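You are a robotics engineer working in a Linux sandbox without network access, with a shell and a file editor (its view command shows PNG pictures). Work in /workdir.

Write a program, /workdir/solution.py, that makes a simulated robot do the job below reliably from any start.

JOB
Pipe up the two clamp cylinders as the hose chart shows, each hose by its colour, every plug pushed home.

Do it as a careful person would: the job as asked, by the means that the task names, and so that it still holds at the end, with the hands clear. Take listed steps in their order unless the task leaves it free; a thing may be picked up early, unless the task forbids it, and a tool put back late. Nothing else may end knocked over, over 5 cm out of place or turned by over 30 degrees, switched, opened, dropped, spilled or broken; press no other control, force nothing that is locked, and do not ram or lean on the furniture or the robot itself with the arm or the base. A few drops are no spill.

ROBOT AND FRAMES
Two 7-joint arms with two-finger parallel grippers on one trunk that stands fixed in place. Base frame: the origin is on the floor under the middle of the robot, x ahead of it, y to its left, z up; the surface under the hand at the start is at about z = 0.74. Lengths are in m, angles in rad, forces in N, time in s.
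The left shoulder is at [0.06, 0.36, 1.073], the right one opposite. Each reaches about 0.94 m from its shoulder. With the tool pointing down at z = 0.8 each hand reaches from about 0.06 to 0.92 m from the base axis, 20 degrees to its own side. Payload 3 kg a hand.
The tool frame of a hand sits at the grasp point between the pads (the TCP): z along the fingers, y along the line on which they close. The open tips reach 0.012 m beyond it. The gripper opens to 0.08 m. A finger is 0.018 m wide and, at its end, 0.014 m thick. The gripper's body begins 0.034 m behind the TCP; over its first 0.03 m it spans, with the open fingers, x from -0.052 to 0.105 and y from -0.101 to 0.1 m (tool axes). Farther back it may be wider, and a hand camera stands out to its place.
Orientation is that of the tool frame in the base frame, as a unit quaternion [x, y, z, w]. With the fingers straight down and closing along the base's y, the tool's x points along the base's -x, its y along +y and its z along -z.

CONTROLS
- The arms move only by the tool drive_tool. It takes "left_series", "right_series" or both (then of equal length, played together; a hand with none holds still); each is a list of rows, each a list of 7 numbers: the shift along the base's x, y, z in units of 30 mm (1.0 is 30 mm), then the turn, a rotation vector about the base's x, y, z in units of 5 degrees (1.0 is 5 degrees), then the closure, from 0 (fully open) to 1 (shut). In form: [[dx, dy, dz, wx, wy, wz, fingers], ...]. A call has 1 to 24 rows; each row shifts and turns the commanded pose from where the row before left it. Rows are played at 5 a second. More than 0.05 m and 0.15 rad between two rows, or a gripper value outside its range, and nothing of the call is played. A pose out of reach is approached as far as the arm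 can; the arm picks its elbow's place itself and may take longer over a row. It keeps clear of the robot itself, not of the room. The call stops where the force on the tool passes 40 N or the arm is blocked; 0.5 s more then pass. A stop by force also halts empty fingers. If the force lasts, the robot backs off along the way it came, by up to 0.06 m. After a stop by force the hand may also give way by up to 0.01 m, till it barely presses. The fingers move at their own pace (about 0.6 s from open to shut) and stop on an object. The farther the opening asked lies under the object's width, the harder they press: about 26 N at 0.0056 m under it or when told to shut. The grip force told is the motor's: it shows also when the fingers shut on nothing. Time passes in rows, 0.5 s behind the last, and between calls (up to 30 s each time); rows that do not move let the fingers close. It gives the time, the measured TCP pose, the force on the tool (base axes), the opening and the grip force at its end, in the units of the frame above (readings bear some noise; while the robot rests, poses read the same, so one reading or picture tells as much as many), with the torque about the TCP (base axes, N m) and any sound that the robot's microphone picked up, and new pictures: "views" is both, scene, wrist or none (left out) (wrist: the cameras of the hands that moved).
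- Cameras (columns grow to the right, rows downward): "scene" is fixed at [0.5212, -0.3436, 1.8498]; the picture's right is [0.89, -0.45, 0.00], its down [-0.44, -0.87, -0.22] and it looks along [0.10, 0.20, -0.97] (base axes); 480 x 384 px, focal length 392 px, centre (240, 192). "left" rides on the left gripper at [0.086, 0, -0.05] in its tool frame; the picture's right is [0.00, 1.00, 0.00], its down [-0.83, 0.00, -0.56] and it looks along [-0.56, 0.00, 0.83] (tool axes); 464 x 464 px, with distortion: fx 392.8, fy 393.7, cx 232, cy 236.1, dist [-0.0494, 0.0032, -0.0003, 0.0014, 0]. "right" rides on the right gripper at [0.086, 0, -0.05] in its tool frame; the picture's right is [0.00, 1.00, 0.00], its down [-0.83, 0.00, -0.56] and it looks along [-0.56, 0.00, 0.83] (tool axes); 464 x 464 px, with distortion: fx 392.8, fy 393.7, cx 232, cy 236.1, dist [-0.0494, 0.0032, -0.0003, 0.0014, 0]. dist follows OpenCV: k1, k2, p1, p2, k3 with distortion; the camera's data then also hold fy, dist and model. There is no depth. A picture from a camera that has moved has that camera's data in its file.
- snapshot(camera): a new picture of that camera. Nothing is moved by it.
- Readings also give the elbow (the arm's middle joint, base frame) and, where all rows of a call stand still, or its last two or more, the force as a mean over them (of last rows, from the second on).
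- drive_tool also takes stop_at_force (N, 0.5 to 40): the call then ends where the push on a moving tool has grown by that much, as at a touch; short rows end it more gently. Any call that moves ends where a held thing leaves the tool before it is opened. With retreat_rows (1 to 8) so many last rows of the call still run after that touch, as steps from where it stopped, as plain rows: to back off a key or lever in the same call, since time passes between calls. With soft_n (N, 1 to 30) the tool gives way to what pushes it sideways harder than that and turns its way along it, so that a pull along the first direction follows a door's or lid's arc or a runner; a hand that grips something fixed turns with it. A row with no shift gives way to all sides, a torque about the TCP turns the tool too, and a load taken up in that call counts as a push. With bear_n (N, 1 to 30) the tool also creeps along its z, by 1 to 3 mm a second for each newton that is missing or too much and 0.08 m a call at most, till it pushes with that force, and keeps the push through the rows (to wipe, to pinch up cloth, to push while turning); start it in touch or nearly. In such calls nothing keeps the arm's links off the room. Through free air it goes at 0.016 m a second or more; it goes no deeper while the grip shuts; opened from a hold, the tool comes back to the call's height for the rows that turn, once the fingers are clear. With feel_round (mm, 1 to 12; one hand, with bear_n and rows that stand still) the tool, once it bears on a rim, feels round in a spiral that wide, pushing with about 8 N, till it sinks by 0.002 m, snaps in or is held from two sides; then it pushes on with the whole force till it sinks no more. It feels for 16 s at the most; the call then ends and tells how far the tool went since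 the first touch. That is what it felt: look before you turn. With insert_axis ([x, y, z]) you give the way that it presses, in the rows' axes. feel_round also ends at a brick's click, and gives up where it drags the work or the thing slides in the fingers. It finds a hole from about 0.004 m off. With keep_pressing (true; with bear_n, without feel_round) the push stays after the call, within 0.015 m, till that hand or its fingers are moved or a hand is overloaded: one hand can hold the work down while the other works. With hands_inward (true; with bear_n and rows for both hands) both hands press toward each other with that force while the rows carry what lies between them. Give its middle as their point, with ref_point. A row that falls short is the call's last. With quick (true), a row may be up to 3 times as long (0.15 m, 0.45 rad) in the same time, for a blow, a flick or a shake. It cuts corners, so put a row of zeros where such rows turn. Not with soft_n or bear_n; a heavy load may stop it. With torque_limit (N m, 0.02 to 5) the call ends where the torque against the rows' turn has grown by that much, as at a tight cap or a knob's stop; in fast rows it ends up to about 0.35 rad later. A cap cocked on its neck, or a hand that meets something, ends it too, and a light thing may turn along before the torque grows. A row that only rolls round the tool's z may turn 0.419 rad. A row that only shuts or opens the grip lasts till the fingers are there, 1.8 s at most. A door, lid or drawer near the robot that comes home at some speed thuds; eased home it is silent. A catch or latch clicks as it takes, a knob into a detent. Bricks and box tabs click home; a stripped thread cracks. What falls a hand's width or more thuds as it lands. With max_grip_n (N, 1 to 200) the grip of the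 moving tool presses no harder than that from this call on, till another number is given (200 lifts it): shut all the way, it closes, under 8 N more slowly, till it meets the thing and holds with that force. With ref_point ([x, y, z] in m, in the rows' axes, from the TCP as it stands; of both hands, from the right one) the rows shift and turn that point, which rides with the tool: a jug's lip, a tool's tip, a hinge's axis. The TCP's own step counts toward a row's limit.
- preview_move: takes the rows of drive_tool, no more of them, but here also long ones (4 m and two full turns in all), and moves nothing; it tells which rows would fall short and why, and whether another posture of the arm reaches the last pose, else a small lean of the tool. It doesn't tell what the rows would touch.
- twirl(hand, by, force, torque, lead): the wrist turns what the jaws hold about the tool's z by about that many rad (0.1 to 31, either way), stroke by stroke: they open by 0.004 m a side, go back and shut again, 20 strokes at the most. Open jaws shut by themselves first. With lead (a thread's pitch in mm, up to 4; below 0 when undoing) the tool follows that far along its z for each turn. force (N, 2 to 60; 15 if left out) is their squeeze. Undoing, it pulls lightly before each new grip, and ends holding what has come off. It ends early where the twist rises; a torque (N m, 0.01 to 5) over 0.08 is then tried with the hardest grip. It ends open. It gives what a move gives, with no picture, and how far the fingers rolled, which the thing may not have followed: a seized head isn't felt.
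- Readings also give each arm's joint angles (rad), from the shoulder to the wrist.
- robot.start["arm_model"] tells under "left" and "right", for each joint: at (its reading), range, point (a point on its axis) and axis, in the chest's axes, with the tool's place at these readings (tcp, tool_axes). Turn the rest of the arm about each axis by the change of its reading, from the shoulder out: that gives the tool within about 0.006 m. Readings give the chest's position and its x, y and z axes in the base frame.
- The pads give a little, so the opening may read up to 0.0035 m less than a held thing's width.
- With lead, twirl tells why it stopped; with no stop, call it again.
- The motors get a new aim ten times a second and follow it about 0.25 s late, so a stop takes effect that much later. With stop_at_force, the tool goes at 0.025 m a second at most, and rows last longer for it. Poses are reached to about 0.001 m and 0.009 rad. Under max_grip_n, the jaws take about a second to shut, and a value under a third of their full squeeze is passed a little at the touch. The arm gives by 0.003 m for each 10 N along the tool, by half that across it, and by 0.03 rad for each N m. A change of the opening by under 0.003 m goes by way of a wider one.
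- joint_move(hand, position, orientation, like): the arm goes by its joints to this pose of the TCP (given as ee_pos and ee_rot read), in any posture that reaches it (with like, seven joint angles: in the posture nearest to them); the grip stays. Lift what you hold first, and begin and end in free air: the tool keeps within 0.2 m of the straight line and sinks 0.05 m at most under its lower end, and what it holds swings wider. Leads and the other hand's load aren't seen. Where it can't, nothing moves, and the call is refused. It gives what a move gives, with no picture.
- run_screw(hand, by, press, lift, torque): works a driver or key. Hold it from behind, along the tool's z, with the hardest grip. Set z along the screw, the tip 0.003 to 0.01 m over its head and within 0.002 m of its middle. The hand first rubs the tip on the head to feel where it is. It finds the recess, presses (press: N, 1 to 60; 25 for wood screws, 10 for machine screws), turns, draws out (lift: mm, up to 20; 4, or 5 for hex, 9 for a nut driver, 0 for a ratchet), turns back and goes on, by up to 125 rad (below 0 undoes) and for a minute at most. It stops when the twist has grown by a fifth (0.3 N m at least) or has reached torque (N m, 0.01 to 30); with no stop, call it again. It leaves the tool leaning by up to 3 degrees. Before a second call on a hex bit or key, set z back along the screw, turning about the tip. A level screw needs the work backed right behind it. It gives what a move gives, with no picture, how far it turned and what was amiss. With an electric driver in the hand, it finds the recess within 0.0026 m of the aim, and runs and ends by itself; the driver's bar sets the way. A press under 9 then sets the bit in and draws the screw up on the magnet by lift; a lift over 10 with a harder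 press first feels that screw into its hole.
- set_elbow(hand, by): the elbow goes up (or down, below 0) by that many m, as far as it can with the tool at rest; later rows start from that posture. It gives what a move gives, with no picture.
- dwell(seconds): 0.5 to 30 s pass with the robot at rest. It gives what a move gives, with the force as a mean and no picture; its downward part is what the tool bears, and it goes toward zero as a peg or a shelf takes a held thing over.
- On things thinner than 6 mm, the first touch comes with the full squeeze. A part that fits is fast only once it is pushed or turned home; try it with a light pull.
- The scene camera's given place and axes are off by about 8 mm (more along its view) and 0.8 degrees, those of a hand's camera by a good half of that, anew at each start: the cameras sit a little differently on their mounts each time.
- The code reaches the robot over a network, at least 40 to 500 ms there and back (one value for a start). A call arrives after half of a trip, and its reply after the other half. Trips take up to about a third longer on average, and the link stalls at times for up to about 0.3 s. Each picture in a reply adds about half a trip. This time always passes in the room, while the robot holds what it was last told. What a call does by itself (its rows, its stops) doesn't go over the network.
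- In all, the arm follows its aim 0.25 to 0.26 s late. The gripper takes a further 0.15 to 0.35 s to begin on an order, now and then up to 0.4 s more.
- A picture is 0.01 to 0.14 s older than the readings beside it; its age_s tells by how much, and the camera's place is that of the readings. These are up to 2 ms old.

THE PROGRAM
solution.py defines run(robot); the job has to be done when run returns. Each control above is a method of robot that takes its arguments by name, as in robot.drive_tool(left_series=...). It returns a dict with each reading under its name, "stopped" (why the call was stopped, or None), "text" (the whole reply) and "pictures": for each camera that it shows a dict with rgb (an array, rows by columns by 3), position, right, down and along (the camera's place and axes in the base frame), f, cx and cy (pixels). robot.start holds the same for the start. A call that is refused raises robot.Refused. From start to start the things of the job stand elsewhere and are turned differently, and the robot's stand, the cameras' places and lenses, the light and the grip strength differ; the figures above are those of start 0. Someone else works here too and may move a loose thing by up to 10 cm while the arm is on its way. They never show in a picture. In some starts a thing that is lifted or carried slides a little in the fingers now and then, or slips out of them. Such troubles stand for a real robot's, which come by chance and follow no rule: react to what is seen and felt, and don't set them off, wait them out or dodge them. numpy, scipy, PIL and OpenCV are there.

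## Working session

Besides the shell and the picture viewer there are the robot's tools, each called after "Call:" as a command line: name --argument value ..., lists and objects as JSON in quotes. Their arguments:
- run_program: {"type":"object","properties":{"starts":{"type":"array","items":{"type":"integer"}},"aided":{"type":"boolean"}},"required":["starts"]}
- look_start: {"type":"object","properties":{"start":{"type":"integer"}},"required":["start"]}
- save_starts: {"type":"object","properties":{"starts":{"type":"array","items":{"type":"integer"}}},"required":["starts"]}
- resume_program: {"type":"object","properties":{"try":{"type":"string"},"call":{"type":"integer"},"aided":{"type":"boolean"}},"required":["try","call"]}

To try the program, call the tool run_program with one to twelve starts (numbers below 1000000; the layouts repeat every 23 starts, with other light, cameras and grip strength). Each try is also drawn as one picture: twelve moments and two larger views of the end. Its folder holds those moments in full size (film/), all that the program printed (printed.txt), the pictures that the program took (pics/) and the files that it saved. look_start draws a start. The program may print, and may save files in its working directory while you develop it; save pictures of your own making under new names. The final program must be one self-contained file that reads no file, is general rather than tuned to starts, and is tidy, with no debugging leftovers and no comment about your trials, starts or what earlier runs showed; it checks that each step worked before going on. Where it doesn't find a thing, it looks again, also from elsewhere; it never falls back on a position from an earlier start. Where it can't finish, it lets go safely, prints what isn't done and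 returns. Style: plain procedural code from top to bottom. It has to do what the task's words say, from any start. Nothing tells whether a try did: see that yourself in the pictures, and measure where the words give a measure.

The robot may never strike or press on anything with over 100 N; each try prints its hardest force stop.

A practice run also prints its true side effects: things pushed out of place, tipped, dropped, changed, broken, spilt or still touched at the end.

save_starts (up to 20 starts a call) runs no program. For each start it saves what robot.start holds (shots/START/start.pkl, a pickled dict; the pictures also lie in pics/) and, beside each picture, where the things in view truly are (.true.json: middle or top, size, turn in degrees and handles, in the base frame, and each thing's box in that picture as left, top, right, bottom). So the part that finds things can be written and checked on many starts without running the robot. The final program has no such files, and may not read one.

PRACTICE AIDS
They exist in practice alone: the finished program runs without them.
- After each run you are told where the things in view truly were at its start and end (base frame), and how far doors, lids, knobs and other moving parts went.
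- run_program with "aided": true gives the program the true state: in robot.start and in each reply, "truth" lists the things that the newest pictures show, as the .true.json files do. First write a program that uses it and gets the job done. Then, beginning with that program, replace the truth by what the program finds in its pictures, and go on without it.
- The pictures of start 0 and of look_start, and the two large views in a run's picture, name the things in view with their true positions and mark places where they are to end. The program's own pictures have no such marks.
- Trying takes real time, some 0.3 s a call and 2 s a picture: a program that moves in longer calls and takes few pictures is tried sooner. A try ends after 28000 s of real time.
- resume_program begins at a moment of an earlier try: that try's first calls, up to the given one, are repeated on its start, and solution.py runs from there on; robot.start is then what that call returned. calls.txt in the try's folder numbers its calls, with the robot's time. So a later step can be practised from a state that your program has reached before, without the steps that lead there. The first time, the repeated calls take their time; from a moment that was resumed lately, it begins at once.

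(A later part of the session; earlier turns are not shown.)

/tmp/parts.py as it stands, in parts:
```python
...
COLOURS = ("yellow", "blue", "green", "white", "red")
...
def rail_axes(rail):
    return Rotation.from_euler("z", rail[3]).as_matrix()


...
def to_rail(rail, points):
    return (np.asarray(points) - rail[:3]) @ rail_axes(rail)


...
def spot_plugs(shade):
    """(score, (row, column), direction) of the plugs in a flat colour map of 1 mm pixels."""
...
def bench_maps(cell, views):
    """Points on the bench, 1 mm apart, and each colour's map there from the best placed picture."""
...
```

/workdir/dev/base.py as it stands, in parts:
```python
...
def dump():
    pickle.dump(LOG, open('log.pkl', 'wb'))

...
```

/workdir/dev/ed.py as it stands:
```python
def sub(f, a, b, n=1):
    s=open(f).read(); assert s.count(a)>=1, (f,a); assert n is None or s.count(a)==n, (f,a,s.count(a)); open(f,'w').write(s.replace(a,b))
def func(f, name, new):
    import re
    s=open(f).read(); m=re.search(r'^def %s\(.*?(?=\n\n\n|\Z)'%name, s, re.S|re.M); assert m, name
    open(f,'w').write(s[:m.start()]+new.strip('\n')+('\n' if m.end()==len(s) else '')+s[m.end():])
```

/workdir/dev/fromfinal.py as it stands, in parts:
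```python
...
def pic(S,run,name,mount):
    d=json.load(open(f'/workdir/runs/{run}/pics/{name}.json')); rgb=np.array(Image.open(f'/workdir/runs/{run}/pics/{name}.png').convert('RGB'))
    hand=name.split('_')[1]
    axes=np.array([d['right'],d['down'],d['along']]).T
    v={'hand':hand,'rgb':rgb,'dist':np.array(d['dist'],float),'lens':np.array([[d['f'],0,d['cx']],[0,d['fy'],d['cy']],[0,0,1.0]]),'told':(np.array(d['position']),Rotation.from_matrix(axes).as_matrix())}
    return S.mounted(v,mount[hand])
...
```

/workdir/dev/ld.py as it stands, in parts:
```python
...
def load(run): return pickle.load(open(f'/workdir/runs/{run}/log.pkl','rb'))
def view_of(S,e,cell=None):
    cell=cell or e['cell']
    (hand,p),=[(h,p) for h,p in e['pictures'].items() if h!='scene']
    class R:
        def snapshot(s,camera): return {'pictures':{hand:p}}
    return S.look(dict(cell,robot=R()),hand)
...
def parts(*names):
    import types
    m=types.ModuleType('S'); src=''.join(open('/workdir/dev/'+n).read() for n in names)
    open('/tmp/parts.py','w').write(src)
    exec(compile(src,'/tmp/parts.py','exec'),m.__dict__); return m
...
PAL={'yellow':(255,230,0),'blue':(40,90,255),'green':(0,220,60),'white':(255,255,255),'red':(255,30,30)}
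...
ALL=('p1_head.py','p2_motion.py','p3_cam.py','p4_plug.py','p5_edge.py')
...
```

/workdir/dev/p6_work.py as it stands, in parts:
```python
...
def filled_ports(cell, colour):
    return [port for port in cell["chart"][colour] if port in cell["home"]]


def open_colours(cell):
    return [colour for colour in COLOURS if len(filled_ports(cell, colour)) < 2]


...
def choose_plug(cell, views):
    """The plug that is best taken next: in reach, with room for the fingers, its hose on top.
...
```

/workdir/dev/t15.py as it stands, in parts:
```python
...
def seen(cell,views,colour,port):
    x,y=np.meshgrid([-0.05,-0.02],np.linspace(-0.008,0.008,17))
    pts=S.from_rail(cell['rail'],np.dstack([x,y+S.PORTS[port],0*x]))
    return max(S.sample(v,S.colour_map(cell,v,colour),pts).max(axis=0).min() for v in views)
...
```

```bash
cd /workdir/runs; for r in *_start6909 *_start9209 *_start13809; do echo == $r; grep -E "choice|chose|option" $r/dev.txt | cut -c1-220; done; sed -n 1,400p /workdir/dev/p6_work.py | grep -n "note(" 
```

```text
== 026_start6909
#53 t=71.6 choice  {'hand': 'right', 'plug': ([0.663, -0.0301, 0.747], [0.0879, -0.9961, 0.0]), 'push': [-0.0199, -0.0018, 0.0], 'cost': -5.9302, 'risk': 3, 'colour': 'red', 'caught': True}
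#71 t=108.6 choice  {'hand': 'right', 'plug': ([0.641, -0.0282, 0.747], [-0.0865, -0.9963, 0.0]), 'push': [0.0, -0.0, 0.0], 'cost': -8.2003, 'risk': 3, 'colour': 'red', 'caught': True}
#140 t=240.7 choice  {'hand': 'right', 'plug': ([0.5739, 0.1328, 0.747], [-0.8196, 0.573, 0.0]), 'push': [-0.0, -0.0, 0.0], 'cost': -8.227, 'risk': 3, 'colour': 'blue', 'caught': False}
#209 t=364.9 choice  {'hand': 'left', 'plug': ([0.605, -0.0232, 0.747], [-0.2595, 0.9657, 0.0]), 'push': [-0.0, -0.0, 0.0], 'cost': -2.0985, 'risk': 3, 'colour': 'white', 'caught': True}
#278 t=504.5 choice  {'hand': 'left', 'plug': ([0.7017, 0.4479, 0.747], [0.3414, 0.9399, 0.0]), 'push': [-0.0, 0.0, 0.0], 'cost': 0.384, 'risk': 0, 'colour': 'green', 'caught': True}
#343 t=620.7 choice  {'hand': 'right', 'plug': ([0.7133, -0.4431, 0.747], [0.0007, -1.0, 0.0]), 'push': [0.0, 0.0, -0.0], 'cost': 0.576, 'risk': 0, 'colour': 'yellow', 'caught': True}
== 028_start9209
#53 t=74.9 choice  {'hand': 'left', 'plug': ([0.6057, -0.0203, 0.7475], [-0.2601, 0.9656, 0.0]), 'push': [-0.0, -0.0, 0.0], 'cost': -4.6212, 'inner': True, 'urgency': 14, 'colour': 'white', 'caught': False}
#121 t=194.9 choice  {'hand': 'right', 'plug': ([0.6627, -0.0303, 0.7475], [0.0885, -0.9961, 0.0]), 'push': [-0.0199, -0.0018, 0.0], 'cost': -3.9313, 'inner': True, 'urgency': 14, 'colour': 'red', 'caught': True}
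#139 t=231.1 choice  {'hand': 'right', 'plug': ([0.6387, -0.0273, 0.7475], [-0.0858, -0.9963, 0.0]), 'push': [0.0, -0.0, 0.0], 'cost': -6.1934, 'inner': True, 'urgency': 14, 'colour': 'red', 'caught': True}
#209 t=368.6 choice  {'hand': 'right', 'plug': ([0.5735, 0.1336, 0.7475], [-0.8199, 0.5725, 0.0]), 'push': [-0.0, -0.0, 0.0], 'cost': -6.0204, 'inner': True, 'urgency': 14, 'colour': 'blue', 'caught': True}
#280 t=525.2 choice  {'hand': 'left', 'plug': ([0.6991, 0.4438, 0.7475], [0.3408, 0.9401, 0.0]), 'push': [-0.0, 0.0, 0.0], 'cost': 0.384, 'inner': False, 'urgency': 0.0, 'colour': 'green', 'caught': True}
#348 t=641.8 choice  {'hand': 'right', 'plug': ([0.7213, -0.4442, 0.7475], [0.0013, -1.0, 0.0]), 'push': [0.0, 0.0, -0.0], 'cost': 0.576, 'inner': False, 'urgency': 0.0, 'colour': 'yellow', 'caught': True}
== 032_start13809
#53 t=73.0 choice  {'hand': 'left', 'plug': ([0.6051, -0.0195, 0.7475], [-0.2603, 0.9655, 0.0]), 'push': [-0.0, -0.0, 0.0], 'cost': -4.6281, 'inner': True, 'urgency': 14, 'colour': 'white', 'caught': False}
#122 t=186.2 choice  {'hand': 'right', 'plug': ([0.6632, -0.0274, 0.7475], [0.1751, -0.9845, 0.0]), 'push': [-0.0197, -0.0035, 0.0], 'cost': -3.9222, 'inner': True, 'urgency': 14, 'colour': 'red', 'caught': True}
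#140 t=217.9 choice  {'hand': 'right', 'plug': ([0.6392, -0.0264, 0.7475], [-0.0857, -0.9963, 0.0]), 'push': [0.0, -0.0, 0.0], 'cost': -6.1865, 'inner': True, 'urgency': 14, 'colour': 'red', 'caught': True}
#210 t=352.6 choice  {'hand': 'right', 'plug': ([0.5759, 0.1305, 0.7475], [-0.82, 0.5723, 0.0]), 'push': [-0.0, -0.0, 0.0], 'cost': -6.3123, 'inner': True, 'urgency': 14, 'colour': 'blue', 'caught': True}
#281 t=511.6 choice  {'hand': 'left', 'plug': ([0.6984, 0.4417, 0.7475], [0.3406, 0.9402, 0.0]), 'push': [-0.0, 0.0, 0.0], 'cost': 0.384, 'inner': False, 'urgency': 0.0, 'colour': 'green', 'caught': True}
#347 t=623.1 choice  {'hand': 'right', 'plug': ([0.7128, -0.4433, 0.7475], [0.0015, -1.0, 0.0]), 'push': [0.0, 0.0, -0.0], 'cost': 0.576, 'inner': False, 'urgency': 0.0, 'colour': 'yellow', 'caught': True}
18:                note("EMPTY AGAIN", port)
177:    note("touch", tool_pose(cell, hand)[0] - place)
217:    note("found", len(found), bool(pose))
226:    note("lying", hand, colour, (centre, axis), support)
228:    note("turned", pose and pose[1][0] - grasp_pose(hand, (centre, axis))[1][0])
239:        note("NOT SLEEVE", opening(cell, hand))
257:    note("believed", hand, cell["colour"], plug, unmoved)
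258:    note("held", hand, cell["colour"], slid, support)
260:        note("SLID")
309:    note("sights", *places)
345:            note("SWING", swing)
358:        note("bent", bent[1] - plumb[1])
359:        note("hanging", hand, colour, plug, support)
```

```bash
cd /workdir/dev; cat > t24.py <<'E'
from fromfinal import *
import pickle
S=parts(*ALL,'p5_chart.py','p6_work.py'); S.note=lambda *a:None
run='033_start16109'
cell=pickle.load(open('/workdir/v/c16109.pkl','rb'))
views=[pic(S,run,n,cell['mount']) for n in ['236_left','237_right','239_left','240_right','242_left','243_right']]
pts,maps=S.bench_maps(cell,views)
im=np.clip(sum((maps[c]>0.5)[...,None]*np.array(PAL[c]) for c in maps),0,255).astype(np.uint8)[::-1,::-1][150:440,200:1250]
cv2.imwrite('/workdir/v/a.png',cv2.resize(im,None,fx=1.6,fy=1.6,interpolation=cv2.INTER_NEAREST)[...,::-1])
E
python3 t24.py
```

```text
(no output)
```

View /workdir/v/a.png

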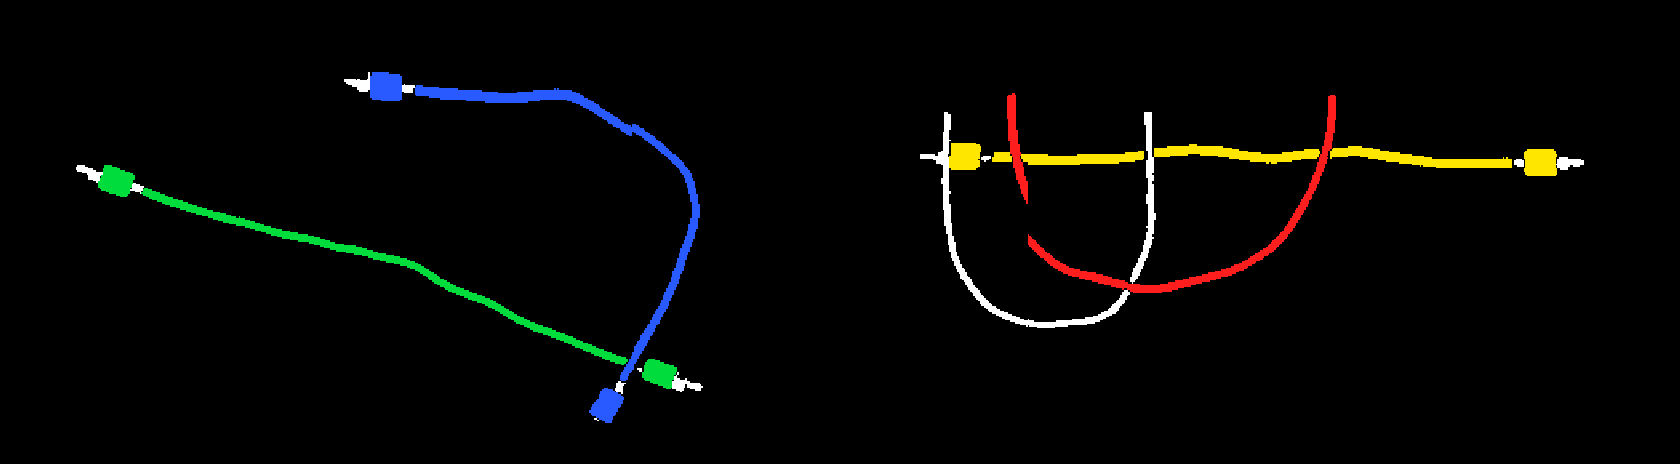

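```bash
cd /workdir/dev; cat ed.py; cp p6_work.py /workdir/v/p6_old.py; cp p6_work.py p6_old.py; grep -n "def lying_plugs" -A12 p6_work.py; grep -n "def lying_hoses" -A62 p6_work.py
```

```text
def sub(f, a, b, n=1):
    s=open(f).read(); assert s.count(a)>=1, (f,a); assert n is None or s.count(a)==n, (f,a,s.count(a)); open(f,'w').write(s.replace(a,b))
def func(f, name, new):
    import re
    s=open(f).read(); m=re.search(r'^def %s\(.*?(?=\n\n\n|\Z)'%name, s, re.S|re.M); assert m, name
    open(f,'w').write(s[:m.start()]+new.strip('\n')+('\n' if m.end()==len(s) else '')+s[m.end():])
53:def lying_plugs(cell, points, shade):
54-    """The plugs in one colour's map of the bench, the surest first, each with the pixel where its hose begins."""
55-    plugs = []
56-    for score, at, direction in spot_plugs(shade):
57-        x, y, _ = to_rail(cell["rail"], points[at])
58-        if score > 0.6 and (x < 0.075 or not -0.38 < y < 0.25):
59-            root = np.clip(np.round(at - 0.024e3 * np.array(direction)).astype(int), 0, np.array(shade.shape) - 1)
60-            plugs.append(((points[at], rail_axes(cell["rail"]) @ [*direction, 0]), tuple(root)))
61-    return plugs
62-
63-
64-def crowding(clutter, middle, axis, length, width):
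65-    """A cost for what lies in a rectangle on the bench."""
121:def lying_hoses(cell, points, maps):
122-    """For each hose still to be fitted, its loose plugs and how it lies among the other hoses.
123-
124-    A hose is on top if its colour runs unbroken from plug to plug, and caught if it isn't
125-    or if it passes under the loop of a fitted one.
126-    """
127-    masks = {colour: cv2.dilate((maps[colour] > 0.5).astype(np.uint8), np.ones((3, 3))) for colour in COLOURS}
128-    loops = np.max([masks[colour] * bool(filled_ports(cell, colour)) for colour in COLOURS], axis=0)
129-    hoses = {}
130-    for colour in open_colours(cell):
131-        ends = lying_plugs(cell, points, maps[colour])[:2 - len(filled_ports(cell, colour))]
132-        pieces = cv2.connectedComponents(masks[colour] | loops)[1]
133-        labels = {pieces[root] for _, root in ends}
134-        joined = np.isin(pieces, list(labels - {0}))
135-        on_top = len(ends) == 2 and len(labels) == 1 and 0 not in labels
136-        hoses[colour] = {"plugs": [plug for plug, _ in ends], "on_top": on_top,
137-                         "caught": not on_top or (loops & joined).any(),
138-                         "area": cv2.dilate(masks[colour] & joined, np.ones((3, 3)))}
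139-    layers = sum(hose["area"] for hose in hoses.values())
140-    for hose in hoses.values():
141-        hose["overlies"] = not hose["caught"] and (hose["area"] * layers > 1).any()
142-    return hoses
143-
144-
145-def choose_plug(cell, views):
146-    """The plug that is best taken next: in reach, with room for the fingers, its hose on top.
147-
148-    A half-fitted hose goes first, then one that the loops of fitted hoses would come to cover,
149-    then one that lies across another. A caught hose is rather taken by its outer plug,
150-    so that what it drags along moves away from the ports.
151-    """
152-    points, maps = bench_maps(cell, views)
153-    clutter = points[np.max(list(maps.values()), axis=0) > 0.5]
154-    options = []
155-    for colour, hose in lying_hoses(cell, points, maps).items():
156-        ways = []
157-        for centre, axis in hose["plugs"]:
158-            far_end = next((p for p, _ in hose["plugs"] if p is not centre), centre - SPAN * axis)
159-            near = clutter[np.linalg.norm(clutter - centre, axis=1) < 0.13]
160-            near = near[np.abs((near - centre) @ np.cross(UP, axis)) > 0.0095]
161-            ways += [dict(way, colour=colour, caught=hose["caught"], far_end=far_end)
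162-                     for hand in HANDS for way in plug_options(cell, hand, (centre, axis), near)]
163-        rank = 2 * (not hose["on_top"]) - 4 * hose["overlies"] - 16 * len(filled_ports(cell, colour))
164-        rank += 3 * max(abs(PORTS[port]) for port in cell["chart"][colour])
165-        rank -= min([way["urgency"] for way in ways], default=0)
166-        options += [dict(way, cost=way["cost"] + rank + 4 * (hose["caught"] and way["inner"])) for way in ways]
167-    for option in sorted(options, key=lambda o: o["cost"]):
168-        if in_reach(cell, option["hand"], *option["pose"]):
169-            return option
170-    return None
171-
172-
173-def touch_down(cell, hand, place):
174-    """Lower the fingertips gently to a place on the bench; gives how much too high they land."""
175-    if go(cell, hand, place + 0.003 * UP, speed=0.02, stop_at_force=3):
176-        go(cell, hand, place - 0.0005 * UP, speed=0.004, stop_at_force=2)
177-    note("touch", tool_pose(cell, hand)[0] - place)
178-    return tool_pose(cell, hand)[0][2] - place[2]
179-
180-
181-def nudge(cell, hand, start, end, angles):
182-    """Push a lying plug sideways with the shut fingers, to where it can be grasped."""
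183-    cell["grip"][hand] = 0.99
```

```bash
cd /workdir/dev; python3 - <<'E'
from ed import *
func('p6_work.py','lying_plugs','''
def lying_plugs(cell, points, shade):
    """The plugs in one colour's map of the bench, the surest first, each with the pixels from sleeve to hose."""
    plugs = []
    for score, at, direction in spot_plugs(shade):
        x, y, _ = to_rail(cell["rail"], points[at])
        if score > 0.6 and (x < 0.075 or not -0.38 < y < 0.25):
            neck = np.round(at - np.outer(np.arange(10, 25), direction)).astype(int)
            neck = tuple(np.clip(neck, 0, np.array(shade.shape) - 1).T)
            plugs.append(((points[at], rail_axes(cell["rail"]) @ [*direction, 0]), neck))
    return plugs
''')
func('p6_work.py','lying_hoses','''
def long_pieces(mask):
    """A mask without its specks; the bare metal of every plug shows as specks of white."""
    _, pieces, boxes, _ = cv2.connectedComponentsWithStats(mask)
    return mask * (np.hypot(boxes[:, 2], boxes[:, 3]) > 40)[pieces]


def lying_hoses(cell, points, maps):
    """For each hose still to be fitted, its loose plugs and how it lies among the other hoses.

    A hose is on top if its colour runs unbroken from plug to plug with no loose hose across a
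    plug's neck, and caught if it isn't or if it passes under the loop of a fitted one.
    """
    masks = {colour: cv2.dilate((maps[colour] > 0.5).astype(np.uint8), np.ones((3, 3))) for colour in COLOURS}
    runs = {colour: long_pieces(masks[colour]) for colour in COLOURS}
    loops = np.max([runs[colour] * bool(filled_ports(cell, colour)) for colour in COLOURS], axis=0)
    hoses = {}
    for colour in open_colours(cell):
        ends = lying_plugs(cell, points, maps[colour])[:2 - len(filled_ports(cell, colour))]
        pieces = cv2.connectedComponents(masks[colour] | loops)[1]
        labels = {pieces[neck][-1] for _, neck in ends}
        joined = np.isin(pieces, list(labels - {0}))
        crossed = any((runs[other][neck] * maps[other][neck] > 0.5).any()
                      for other in open_colours(cell) if other != colour for _, neck in ends)
        on_top = len(ends) == 2 and len(labels) == 1 and 0 not in labels and not crossed
        hoses[colour] = {"plugs": [plug for plug, _ in ends], "on_top": on_top,
                         "caught": not on_top or (loops & joined).any(),
                         "area": cv2.dilate(masks[colour] & joined, np.ones((3, 3)))}
    layers = sum(hose["area"] for hose in hoses.values())
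    for hose in hoses.values():
        hose["overlies"] = not hose["caught"] and (hose["area"] * layers > 1).any()
    return hoses
''')
E
cat > t25.py <<'E'
# old against new flags and choices on all logged surveys
from ld import *
from multiprocessing import Pool
N=parts(*ALL,'p5_chart.py','p6_work.py'); O=parts(*ALL,'p5_chart.py','p6_old.py')
for S in (N,O): S.note=lambda *a:None; S.in_reach=lambda *a:True
runs=sorted((r.split('/')[-2] for p in sys.argv[1:] for r in glob.glob(f'/workdir/runs/{p}_start*/log.pkl')),key=lambda r:int(r.split('start')[1])%23)
def fl(H): return ' '.join(c[0]+('T' if h['on_top'] else 'u')+('c' if h['caught'] else '-')+('O' if h['overlies'] else '') for c,h in H.items())
def one(run):
    L=load(run); E=[e for e in L if 'survey' in e['stack']]; out=[]
    for k in range(len(E)//6):
        e=E[6*k:6*k+6]; cell=e[-1]['cell']; views=[view_of(N,x) for x in e]
        if not N.open_colours(cell): continue
        pts,maps=N.bench_maps(cell,views)
        N.bench_maps_=N.bench_maps; O.bench_maps=lambda *a:(pts,maps); N.bench_maps=O.bench_maps
        ho,hn=O.lying_hoses(cell,pts,maps),N.lying_hoses(cell,pts,maps)
        a,b=O.choose_plug(cell,views),N.choose_plug(cell,views); N.bench_maps=N.bench_maps_
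        d=lambda o:o and (o['colour'],o['hand'][0],o['plug'][0][:2].round(2).tolist(),round(float(np.linalg.norm(o['push'])),2),'c' if o['caught'] else '-')
        edge=[c[0]+str(int(1000*(N.to_rail(cell['rail'],p[0])[0]-N.BENCH_FRONT))) for c,h in hn.items() for p in h['plugs'] if N.to_rail(cell['rail'],p[0])[0]<N.BENCH_FRONT+0.035]
        im=np.clip(sum(maps[c][...,None]*np.array(PAL[c]) for c in maps),0,255).astype(np.uint8)
        for o,col,r in ((a,(128,128,128),25),(b,(255,0,255),30)):
            if o:
                at=np.unravel_index(np.argmin(np.linalg.norm(pts-o['plug'][0],axis=2)),pts.shape[:2]); cv2.circle(im,(int(at[1]),int(at[0])),r,col,2)
        im=np.ascontiguousarray(im[::-1,::-1][160:430,200:1360]); cv2.putText(im,'%d:%d %s'%(int(run.split('start')[1])%23,k,fl(hn)),(5,25),0,0.9,(255,255,255),2)
        out.append((run,k,fl(ho),fl(hn),d(a),d(b),edge,cv2.resize(im,None,fx=0.52,fy=0.52,interpolation=cv2.INTER_AREA)))
    return out
with Pool(4) as p: R=sum(p.map(one,runs),[])
pickle.dump(R,open('/workdir/v/t25.pkl','wb'))
print(len(R),'surveys; flags differ',sum(r[2]!=r[3] for r in R),'choice differs',sum(r[4]!=r[5] for r in R))
ims=[]
for r in R:
    if r[4]!=r[5] and (not r[4] or not r[5] or r[4][:4]!=r[5][:4]) : print(int(r[0].split('start')[1])%23,*r[:7]); ims.append(r[7])
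print('edge',[(int(r[0].split('start')[1])%23,r[1],r[6]) for r in R if r[6]])
if ims:
    ims+=[ims[0]*0]*(-len(ims)%3)
    cv2.imwrite('/workdir/v/a.png',np.vstack([np.hstack(ims[i:i+3]) for i in range(0,len(ims),3)])[...,::-1])
E
ls /workdir/runs | grep -E "^0(28|29|3)" | tr '\n' ' '; time python3 t25.py 028 031 032
```

```text
028_start9200 028_start9202 028_start9206 028_start9208 028_start9209 028_start9210 028_start9211 028_start9212 028_start9213 028_start9215 028_start9217 028_start9218 029_start9202 030_start11501 030_start11502 030_start11503 030_start11504 030_start11505 030_start11507 030_start11514 030_start11516 030_start11519 030_start11520 030_start11521 030_start11522 031_start11500 031_start11509 031_start11510 031_start11518 031_start11519 032_start13800 032_start13802 032_start13806 032_start13808 032_start13809 032_start13810 032_start13811 032_start13812 032_start13813 032_start13815 032_start13817 032_start13818 033_start16101 033_start16103 033_start16104 033_start16105 033_start16107 033_start16109 033_start16114 033_start16116 033_start16119 033_start16120 033_start16121 033_start16122 174 surveys; flags differ 29 choice differs 27
0 028_start9200 3 yTc bTc gTc ruc yTc bT-O gT- ruc ('green', 'l', [0.61, 0.38], 0.0, 'c') ('blue', 'l', [0.88, 0.26], 0.0, '-') []
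0 031_start11500 3 yTc bTc gTc ruc yTc bT-O gT- ruc ('green', 'l', [0.61, 0.38], 0.0, 'c') ('blue', 'l', [0.88, 0.27], 0.0, '-') []
0 032_start13800 3 yTc bTc gTc ruc yTc bT-O gT- ruc ('green', 'l', [0.61, 0.38], 0.0, 'c') ('blue', 'l', [0.88, 0.26], 0.0, '-') []
10 028_start9210 1 yTc bTc guc rTc yTc bT-O guc rT- ('red', 'l', [0.76, 0.48], 0.0, 'c') ('blue', 'l', [0.65, 0.5], 0.0, '-') []
10 028_start9210 2 yTc bTc guc yTc bT-O guc ('yellow', 'r', [0.78, -0.42], 0.0, 'c') ('blue', 'l', [0.65, 0.14], 0.0, '-') []
10 031_start11510 1 yTc bTc guc rTc yTc bT-O guc rT- ('yellow', 'r', [0.69, -0.42], 0.0, 'c') ('blue', 'l', [0.65, 0.5], 0.0, '-') []
10 032_start13810 1 yTc bTc guc rTc yTc bT-O guc rT- ('yellow', 'r', [0.68, -0.42], 0.0, 'c') ('blue', 'l', [0.65, 0.5], 0.0, '-') []
edge [(2, 2, ['w22']), (6, 4, ['y34']), (8, 0, ['g32']), (8, 1, ['g32']), (8, 0, ['g32']), (8, 1, ['g33']), (9, 0, ['b14']), (9, 1, ['b12', 'g30']), (9, 2, ['b12', 'g30']), (9, 3, ['b22', 'g32']), (9, 4, ['g30']), (9, 0, ['b12']), (9, 1, ['b12', 'g30']), (9, 2, ['b12', 'g30']), (9, 3, ['b21', 'g34']), (9, 4, ['g34']), (9, 0, ['b13']), (9, 1, ['b13']), (9, 2, ['b13', 'g33']), (9, 3, ['b23']), (11, 0, ['y23']), (11, 1, ['y23']), (11, 2, ['y23']), (11, 3, ['y23']), (11, 0, ['y23']), (11, 1, ['y23']), (11, 2, ['y23']), (11, 3, ['y23']), (12, 0, ['b31', 'b21']), (12, 1, ['b31', 'b22']), (12, 2, ['b31', 'b22']), (12, 3, ['b21', 'b31']), (12, 4, ['b20', 'b31']), (12, 5, ['b20', 'b32']), (12, 0, ['b32', 'b22']), (13, 0, ['g27', 'g29']), (13, 1, ['g27', 'g28']), (13, 0, ['g29', 'g27']), (17, 2, ['w34']), (19, 0, ['g27'])]
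real	6m57.906s
user	11m59.123s
sys	1m32.948s
```

View /workdir/v/a.png

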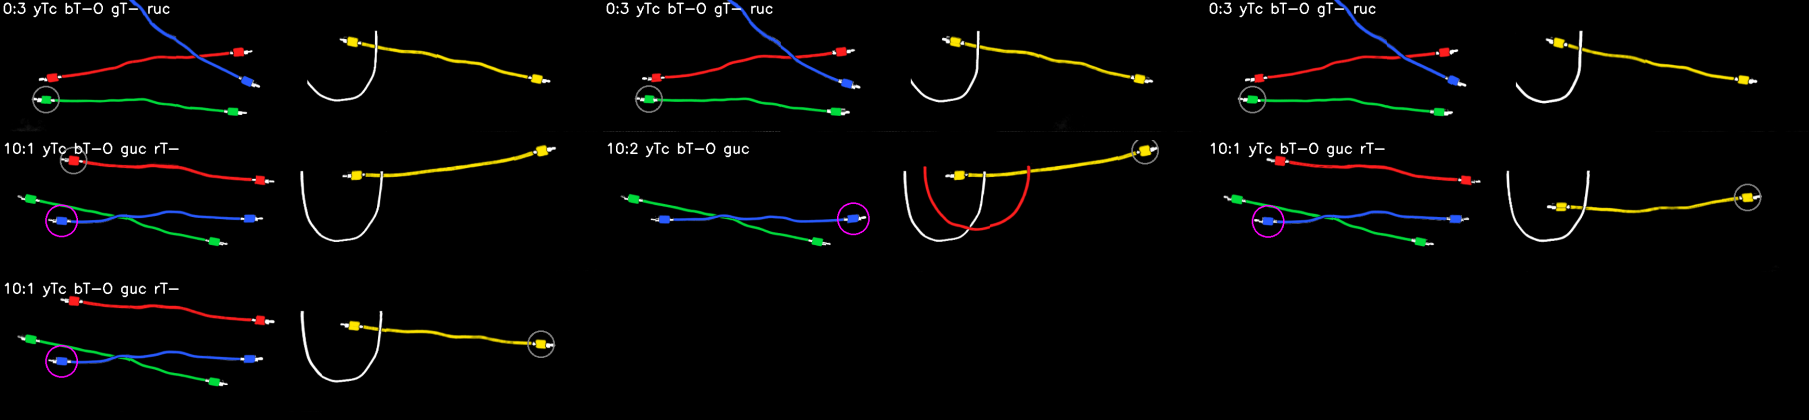

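```bash
cd /workdir/dev; python3 - <<'E'
import pickle,numpy as np,cv2
R=pickle.load(open('/workdir/v/t25.pkl','rb'))
ims=[];seen=set()
for r in R:
    lay=int(r[0].split('start')[1])%23
    if r[2]!=r[3] and (lay,r[1]) not in seen:
        seen.add((lay,r[1])); print(lay,r[1],r[2],'|',r[3],r[5]); ims.append(r[7])
ims+=[ims[0]*0]*(-len(ims)%3)
cv2.imwrite('/workdir/v/b.png',np.vstack([np.hstack(ims[i:i+3]) for i in range(0,len(ims),3)])[...,::-1])
E
```

```text
0 3 yTc bTc gTc ruc | yTc bT-O gT- ruc ('blue', 'l', [0.88, 0.26], 0.0, '-')
0 4 yTc bTc ruc | yTc bT-O ruc ('blue', 'l', [0.89, 0.26], 0.0, '-')
6 4 yTc | yT- ('yellow', 'r', [0.63, -0.48], 0.0, '-')
9 3 yTc bTc gTc | yTc bT-O guc ('blue', 'l', [0.57, 0.13], 0.0, '-')
9 4 yTc gTc | yTc gT- ('green', 'l', [0.7, 0.44], 0.0, '-')
10 1 yTc bTc guc rTc | yTc bT-O guc rT- ('blue', 'l', [0.65, 0.5], 0.0, '-')
10 2 yTc bTc guc | yTc bT-O guc ('blue', 'l', [0.65, 0.14], 0.0, '-')
11 3 yTc rTc | yT- rTc ('yellow', 'r', [0.59, -0.45], 0.0, '-')
12 2 yuc bTc gTc rTc | yuc bT- gT- rT- ('green', 'l', [0.66, 0.43], 0.0, '-')
12 3 yuc bTc rTc | yuc bT- rT- ('blue', 'l', [0.57, 0.24], 0.0, '-')
12 5 bTc | bT- ('blue', 'l', [0.57, 0.24], 0.0, '-')
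17 3 yTc bTc | yTc bT- ('blue', 'l', [0.65, 0.42], 0.0, '-')
17 1 yTc bTc gTc rTc | yTc bT- gT- rTc ('green', 'l', [0.6, 0.44], 0.0, '-')
17 2 yTc bTc rTc | yTc bT- rTc ('blue', 'l', [0.65, 0.42], 0.0, '-')
18 2 yTc bTc gTc rTc | yTc bTc gT- rT- ('green', 'l', [0.63, 0.43], 0.0, '-')
18 3 yTc bTc rTc | yTc bTc rT- ('blue', 'l', [0.65, 0.24], 0.0, 'c')
18 4 yTc rTc | yTc rT- ('yellow', 'r', [0.64, -0.29], 0.0, 'c')
```

View /workdir/v/b.png

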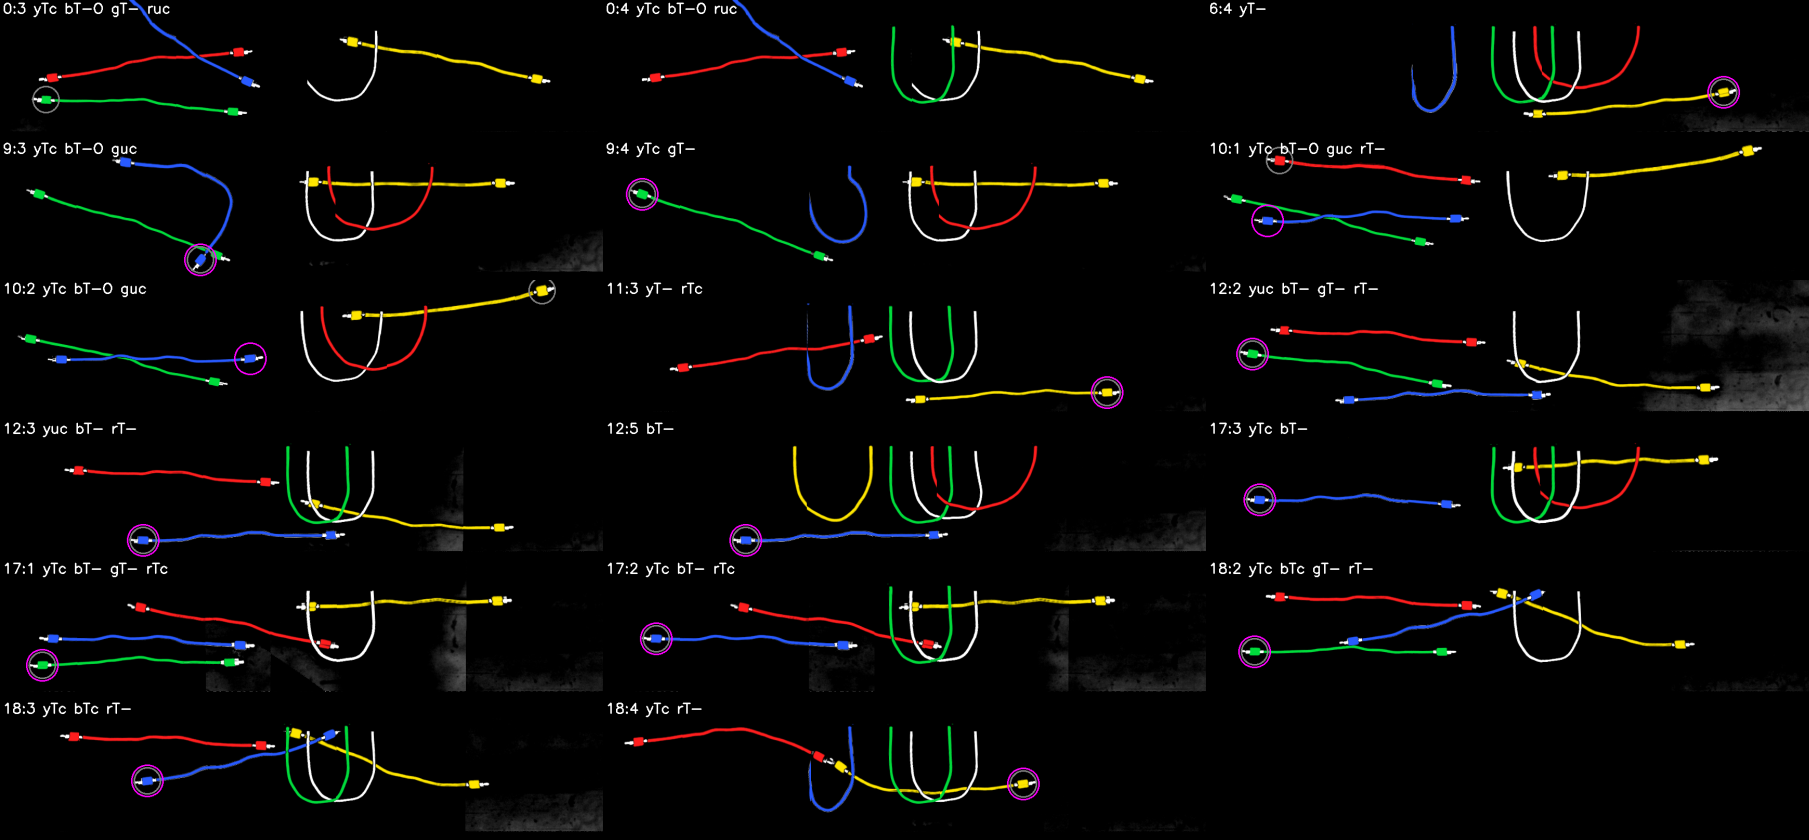

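```bash
cd /workdir/dev; python3 - <<'E'
from ed import *
sub('p6_work.py','np.arange(10, 25)','np.arange(5, 25)')
sub('p6_work.py','''        joined = np.isin(pieces, list(labels - {0}))
''','''        joined = np.isin(pieces, [pieces[neck] for _, neck in ends]) & (pieces > 0)
''')
E
cat mkres.py; ls res* r_* 2>/dev/null; python3 t23.py | tail -22; sed -n 195,200p /workdir/runs/033_start16109/calls.txt
```

```text
# mkres.py RUN N script.py : builds solution.py that resumes with the cell logged at or before call N and runs script's main(cell)
import sys,pickle,base64,subprocess
run,n,script=sys.argv[1],int(sys.argv[2]),sys.argv[3]
L=pickle.load(open(f'/workdir/runs/{run}/log.pkl','rb'))
c=[e for e in L if e['n']<=n][-1]['cell']
c.setdefault('posture',{h:L[0]['last'][h+'_joint angles'] for h in ('left','right')})
open('/tmp/res.py','w').write(open(script).read()+f'''

def run(robot):
    import pickle,base64
    cell=new_cell(robot)
    cell.update(pickle.loads(base64.b64decode({base64.b64encode(pickle.dumps(c))!r})))
    for h in HANDS:
        w=robot.start[h+'_width']; cell['grip'][h]=1 if w<0.016 else 1-min(w,0.08)/0.08
        cell['angles'][h]=np.array([0.,0,0]) if w>0.07 else cell['angles'][h]
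    take_bearings(cell,*HANDS)
    main(cell)
''')
subprocess.run(['./build.sh','/tmp/res.py'])
    14.7 green right [0.584 0.109] [ 0.019 -0.007] True 14 [-20.  18.   0.]
    15.4 blue right [0.566 0.133] [ 0.023 -0.087] True 14 [-75.  18.   0.]
    15.6 blue left [0.566 0.133] [ 0.023 -0.087] True 14 [-75.  18.   0.]
yellow True True False [([-0.052, -0.413], -90), ([-0.048, -0.053], 90)]
blue True False True [([-0.204, 0.171], 150), ([-0.004, 0.309], 80)]
green False True False [([-0.063, 0.478], 70), ([-0.184, 0.137], -110)]
    -6.0 blue left [0.561 0.141] [-0. -0.] False 14 [150.  18.   0.]
    -3.3 blue left [0.561 0.141] [0.025 0.043] False 14 [60. 18.  0.]
    -2.7 blue right [0.561 0.141] [-0. -0.] False 14 [150.  18.   0.]
    0.4 blue right [0.561 0.141] [0.025 0.043] False 14 [60. 18.  0.]
    0.6 yellow right [ 0.713 -0.443] [0. 0.] True 0.0 [-90.  18.   0.]
    2.4 green left [0.702 0.448] [-0.  0.] True 0.0 [70. 18.  0.]
    2.9 yellow right [ 0.713 -0.443] [-0.02 -0.  ] True 2.5 [ 0. 18.  0.]
    4.7 green left [0.702 0.448] [-0.019  0.007] True 2.5 [-20.  18.   0.]
    6.3 yellow left [ 0.713 -0.443] [0. 0.] True 0.0 [-90.  18.   0.]
    7.7 green left [0.581 0.107] [ 0. -0.] True 14 [-110.   18.    0.]
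    8.2 green right [0.702 0.448] [-0.  0.] True 0.0 [70. 18.  0.]
    8.4 green right [0.581 0.107] [ 0. -0.] True 14 [-110.   18.    0.]
    8.6 yellow left [ 0.713 -0.443] [-0.02 -0.  ] True 2.5 [ 0. 18.  0.]
    10.4 green right [0.702 0.448] [ 0.019 -0.007] True 2.5 [-20.  18.   0.]
    12.3 green left [0.581 0.107] [ 0.019 -0.007] True 14 [-20.  18.   0.]
    13.0 green right [0.581 0.107] [ 0.019 -0.007] True 14 [-20.  18.   0.]
195 352.6 s drive_tool
196 353.6 s drive_tool
197 358.1 s drive_tool
198 359.7 s drive_tool
199 363.6 s drive_tool
200 363.8 s snapshot
```

```bash
cd /workdir; cat > solution.py <<'E'
def run(robot):
    print(robot.start["text"][:1500])
E
grep -n "^#1[23][0-9]\|#12[0-9]\|#13[0-2]" runs/032_start13809/dev.txt | cut -c1-250; sed -n 122,132p runs/032_start13809/calls.txt; grep -l "40 N\|force on the tool" runs/0[23]*/dev.txt | head
```

```text
24:#122 t=186.2 choice  {'hand': 'right', 'plug': ([0.6632, -0.0274, 0.7475], [0.1751, -0.9845, 0.0]), 'push': [-0.0197, -0.0035, 0.0], 'cost': -3.9222, 'inner': True, 'urgency': 14, 'colour': 'red', 'caught': True}
25:#122 t=186.2 NUDGE red [0.6632, -0.0274, 0.7475] [-0.0197, -0.0035, 0.0] 18
26:   #125 t=198.4 drive_tool: stopped in row 5 (right hand): the force on the tool changed by as much as was asked; the commanded pose now lies on the row's line, as far along as the tool got
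27:#125 t=198.4 touch [-0.001, -0.0011, -0.0005]
122 190.7 s preview_move
123 194.7 s drive_tool
124 196.4 s drive_tool
125 198.4 s drive_tool
126 200.3 s drive_tool
127 201.1 s drive_tool
128 205.1 s drive_tool
129 206.5 s drive_tool
130 209.7 s drive_tool
131 209.8 s snapshot
132 209.9 s snapshot
runs/020_start2339/dev.txt
runs/020_start2340/dev.txt
runs/021_start2341/dev.txt
runs/021_start2342/dev.txt
runs/021_start2343/dev.txt
runs/021_start2345/dev.txt
runs/022_start4600/dev.txt
runs/022_start4603/dev.txt
runs/022_start4605/dev.txt
runs/022_start4608/dev.txt
```

Call:
resume_program --try "033_start16109" --call 128

```text
start 16109: the program ran to its end; ended at 215 s after 0 calls; force stops 0; side effects: none; picture: runs/034_start16109/film.png
truly, at the start (base frame, m): blue hose middle [0.706, 0.226, 0.745]; blue plug middle [0.787, 0.384, 0.747], turned -22.0 degrees; blue plug middle [0.562, 0.132, 0.748], turned 102.0 degrees; yellow hose middle [0.719, -0.263, 0.743]; yellow plug middle [0.716, -0.078, 0.747], turned 0.0 degrees; yellow plug middle [0.713, -0.448, 0.747], turned 180.0 degrees; green hose middle [0.649, 0.276, 0.743]; green plug middle [0.703, 0.453, 0.747], turned -19.0 degrees; green plug middle [0.585, 0.102, 0.747], turned 162.0 degrees; white hose middle [0.656, -0.193, 0.743]; white plug middle [0.605, -0.015, 0.747], turned 15.0 degrees; white plug middle [0.703, -0.372, 0.747], turned -165.0 degrees; red hose middle [0.7, 0.136, 0.746]; red plug middle [0.827, 0.245, 0.757], turned -76.0 degrees; red plug middle [0.664, -0.034, 0.747], turned -176.0 degrees
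truly, at the end (base frame, m): blue hose middle [0.706, 0.227, 0.745]; blue plug middle [0.786, 0.385, 0.747], turned -19.0 degrees; blue plug middle [0.561, 0.134, 0.747], turned 105.0 degrees; yellow hose middle [0.719, -0.263, 0.743]; yellow plug middle [0.715, -0.448, 0.747], turned 180.0 degrees; green hose middle [0.648, 0.277, 0.743]; green plug middle [0.704, 0.453, 0.747], turned -18.0 degrees; green plug middle [0.581, 0.104, 0.747], turned 159.0 degrees; white hose middle [0.661, -0.134, 0.763]; red hose middle [0.696, 0.139, 0.746]; red plug middle [0.822, 0.257, 0.757], turned -72.0 degrees; red plug middle [0.643, -0.032, 0.747], turned 177.0 degrees
time: 214.8
left_ee_pos: [0.5512, 0.4773, 1.0182]
left_ee_rot: [-0.002, 1.0, 0.002, -0.002]
left_force: [1.0, 0.2, -0.3]
left_ft_torque: [0.0, -0.03, 0.0]
left_width: 0.0803
left_grip_force: 0.1
left_joint angles: [0.101, -0.066, -0.332, 2.288, -0.033, 0.92, -0.204]
left_elbow: [0.1178, 0.3807, 1.3938]
right_ee_pos: [0.5542, -0.4775, 1.0191]
right_ee_rot: [-0.002, 1.0, -0.001, 0.004]
right_force: [1.2, -0.6, -0.3]
right_ft_torque: [-0.05, -0.03, 0.0]
right_width: 0.0
right_grip_force: 29.0
right_joint angles: [0.056, -0.063, -0.286, 2.285, -0.023, 0.909, -0.22]
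right_elbow: [0.1177, -0.3785, 1.3939]
right joints allow a turn about the tool's z of: [2.269, -3.316]
chest position: [-0.0001, 0.0001, 1.0732]
chest axes: [[1.0, -0.0001, 0.0], [0.0001, 1.0, -0.0001], [0.0, 0.0001, 1.0]]
```

```bash
cd /workdir; grep -h "stopped" runs/0{26,28,31,32}*/dev.txt | sed -E 's/#[0-9]+ t=[0-9.]+//; s/row [0-9]+/row N/; s/[0-9.]+ N/X N/g; s/(left|right) hand/H/' | cut -c1-150 | sort | uniq -c | sort -rn | head; grep -n "stopped" runs/0{17,20,21,26,28,31,32}*/dev.txt | grep -v "changed by as much as was asked" | cut -c1-260 | head -20; grep -n "NUDGE" -A3 runs/0{28,31,32}*/dev.txt | grep -c NUDGE
```

```text
    151     drive_tool: stopped in row N (H): the force on the tool changed by as much as was asked; the commanded pose now lies on the row's line, as far alo
      4     drive_tool: the right tool went since the first touch: [0.0062, 0.0001, 0.0] | heard: snap | stopped in row N (H): it sank and bears again, or is 
      3     drive_tool: the right tool went since the first touch: [0.0067, 0.0, 0.0004] | heard: snap | stopped in row N (H): it sank and bears again, or is 
      3     drive_tool: the right tool went since the first touch: [0.0064, 0.0, 0.0006] | heard: snap | stopped in row N (H): it sank and bears again, or is 
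      3     drive_tool: the left tool went since the first touch: [0.0068, 0.0001, 0.0005] | heard: snap | stopped in row N (H): it sank and bears again, or i
      3     drive_tool: the left tool went since the first touch: [0.0068, 0.0, 0.0005] | heard: snap | stopped in row N (H): it sank and bears again, or is h
      3     drive_tool: the left tool went since the first touch: [0.0067, -0.0001, 0.0] | heard: snap | stopped in row N (H): it sank and bears again, or is 
      3     drive_tool: the left tool went since the first touch: [0.0066, 0.0, 0.0004] | heard: snap | stopped in row N (H): it sank and bears again, or is h
      2     drive_tool: the right tool went since the first touch: [0.0068, 0.0002, 0.0007] | heard: snap | stopped in row N (H): it sank and bears again, or 
      2     drive_tool: the right tool went since the first touch: [0.0068, 0.0001, 0.0005] | heard: snap | stopped in row N (H): it sank and bears again, or 
runs/017_start2301/dev.txt:14:   #91 t=141.2 drive_tool: the left tool went since the first touch: [0.0065, 0.0002, 0.0003] | heard: snap | stopped in row 10 (left hand): it sank and bears again, or is held from two sides; the commanded pose is now the measure
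runs/017_start2301/dev.txt:21:   #106 t=163.1 drive_tool: the right tool went since the first touch: [0.0059, 0.0002, -0.0001] | heard: snap | stopped in row 10 (right hand): it sank and bears again, or is held from two sides; the commanded pose is now the mea
runs/017_start2301/dev.txt:38:   #163 t=267.6 drive_tool: the left tool went since the first touch: [0.0067, -0.0003, 0.0004] | heard: snap | stopped in row 10 (left hand): it sank and bears again, or is held from two sides; the commanded pose is now the measu
runs/017_start2301/dev.txt:45:   #177 t=288.8 drive_tool: the right tool went since the first touch: [0.0063, 0.0, 0.0003] | heard: snap | stopped in row 10 (right hand): it sank and bears again, or is held from two sides; the commanded pose is now the measure
runs/017_start2301/dev.txt:63:   #234 t=386.6 drive_tool: the right tool went since the first touch: [0.0067, 0.0002, 0.0003] | heard: snap | stopped in row 10 (right hand): it sank and bears again, or is held from two sides; the commanded pose is now the meas
runs/017_start2301/dev.txt:70:   #248 t=409.1 drive_tool: the left tool went since the first touch: [0.0067, 0.0001, 0.0003] | heard: snap | stopped in row 10 (left hand): it sank and bears again, or is held from two sides; the commanded pose is now the measur
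runs/017_start2301/dev.txt:87:   #303 t=506.0 drive_tool: the left tool went since the first touch: [0.006, 0.0001, -0.0001] | heard: snap | stopped in row 10 (left hand): it sank and bears again, or is held from two sides; the commanded pose is now the measur
runs/017_start2301/dev.txt:94:   #316 t=525.1 drive_tool: the right tool went since the first touch: [0.009, -0.0009, 0.0017] | heard: snap | stopped in row 10 (right hand): it sank and bears again, or is held from two sides; the commanded pose is now the meas
runs/017_start2301/dev.txt:112:   #371 t=627.2 drive_tool: the right tool went since the first touch: [0.0066, 0.0, -0.0001] | heard: snap | stopped in row 10 (right hand): it sank and bears again, or is held from two sides; the commanded pose is now the measu
runs/017_start2301/dev.txt:119:   #385 t=648.8 drive_tool: the left tool went since the first touch: [0.0081, 0.0002, 0.001] | heard: snap | stopped in row 10 (left hand): it sank and bears again, or is held from two sides; the commanded pose is now the measur
runs/017_start2302/dev.txt:16:   #90 t=190.2 drive_tool: the right tool went since the first touch: [0.0068, 0.0, 0.0003] | heard: snap | stopped in row 10 (right hand): it sank and bears again, or is held from two sides; the commanded pose is now the measured
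runs/017_start2302/dev.txt:22:   #102 t=214.0 drive_tool: the left tool went since the first touch: [0.0071, 0.0002, 0.0004] | heard: snap | stopped in row 10 (left hand): it sank and bears again, or is held from two sides; the commanded pose is now the measur
runs/017_start2302/dev.txt:40:   #157 t=332.1 drive_tool: the left tool went since the first touch: [0.0068, 0.0001, 0.0001] | heard: snap | stopped in row 10 (left hand): it sank and bears again, or is held from two sides; the commanded pose is now the measur
runs/017_start2302/dev.txt:47:   #170 t=354.9 drive_tool: the right tool went since the first touch: [0.0068, 0.0001, 0.0008] | heard: snap | stopped in row 10 (right hand): it sank and bears again, or is held from two sides; the commanded pose is now the meas
runs/017_start2302/dev.txt:65:   #227 t=470.6 drive_tool: the right tool went since the first touch: [0.008, 0.0003, 0.0008] | heard: snap | stopped in row 10 (right hand): it sank and bears again, or is held from two sides; the commanded pose is now the measu
runs/017_start2302/dev.txt:72:   #241 t=496.1 drive_tool: the left tool went since the first touch: [0.0065, -0.0002, 0.0007] | heard: snap | stopped in row 10 (left hand): it sank and bears again, or is held from two sides; the commanded pose is now the measu
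runs/017_start2302/dev.txt:89:   #298 t=619.4 drive_tool: the left tool went since the first touch: [0.0066, 0.0002, 0.0004] | heard: snap | stopped in row 10 (left hand): it sank and bears again, or is held from two sides; the commanded pose is now the measur
runs/017_start2302/dev.txt:96:   #311 t=644.6 drive_tool: the right tool went since the first touch: [0.0081, -0.0008, 0.0008] | heard: snap | stopped in row 10 (right hand): it sank and bears again, or is held from two sides; the commanded pose is now the mea
runs/017_start2302/dev.txt:113:   #366 t=760.6 drive_tool: the right tool went since the first touch: [0.0068, -0.0001, 0.0002] | heard: snap | stopped in row 10 (right hand): it sank and bears again, or is held from two sides; the commanded pose is now the me
runs/017_start2302/dev.txt:119:   #379 t=782.9 drive_tool: the left tool went since the first touch: [0.0062, 0.0, 0.0007] | heard: snap | stopped in row 10 (left hand): it sank and bears again, or is held from two sides; the commanded pose is now the measured
20
```

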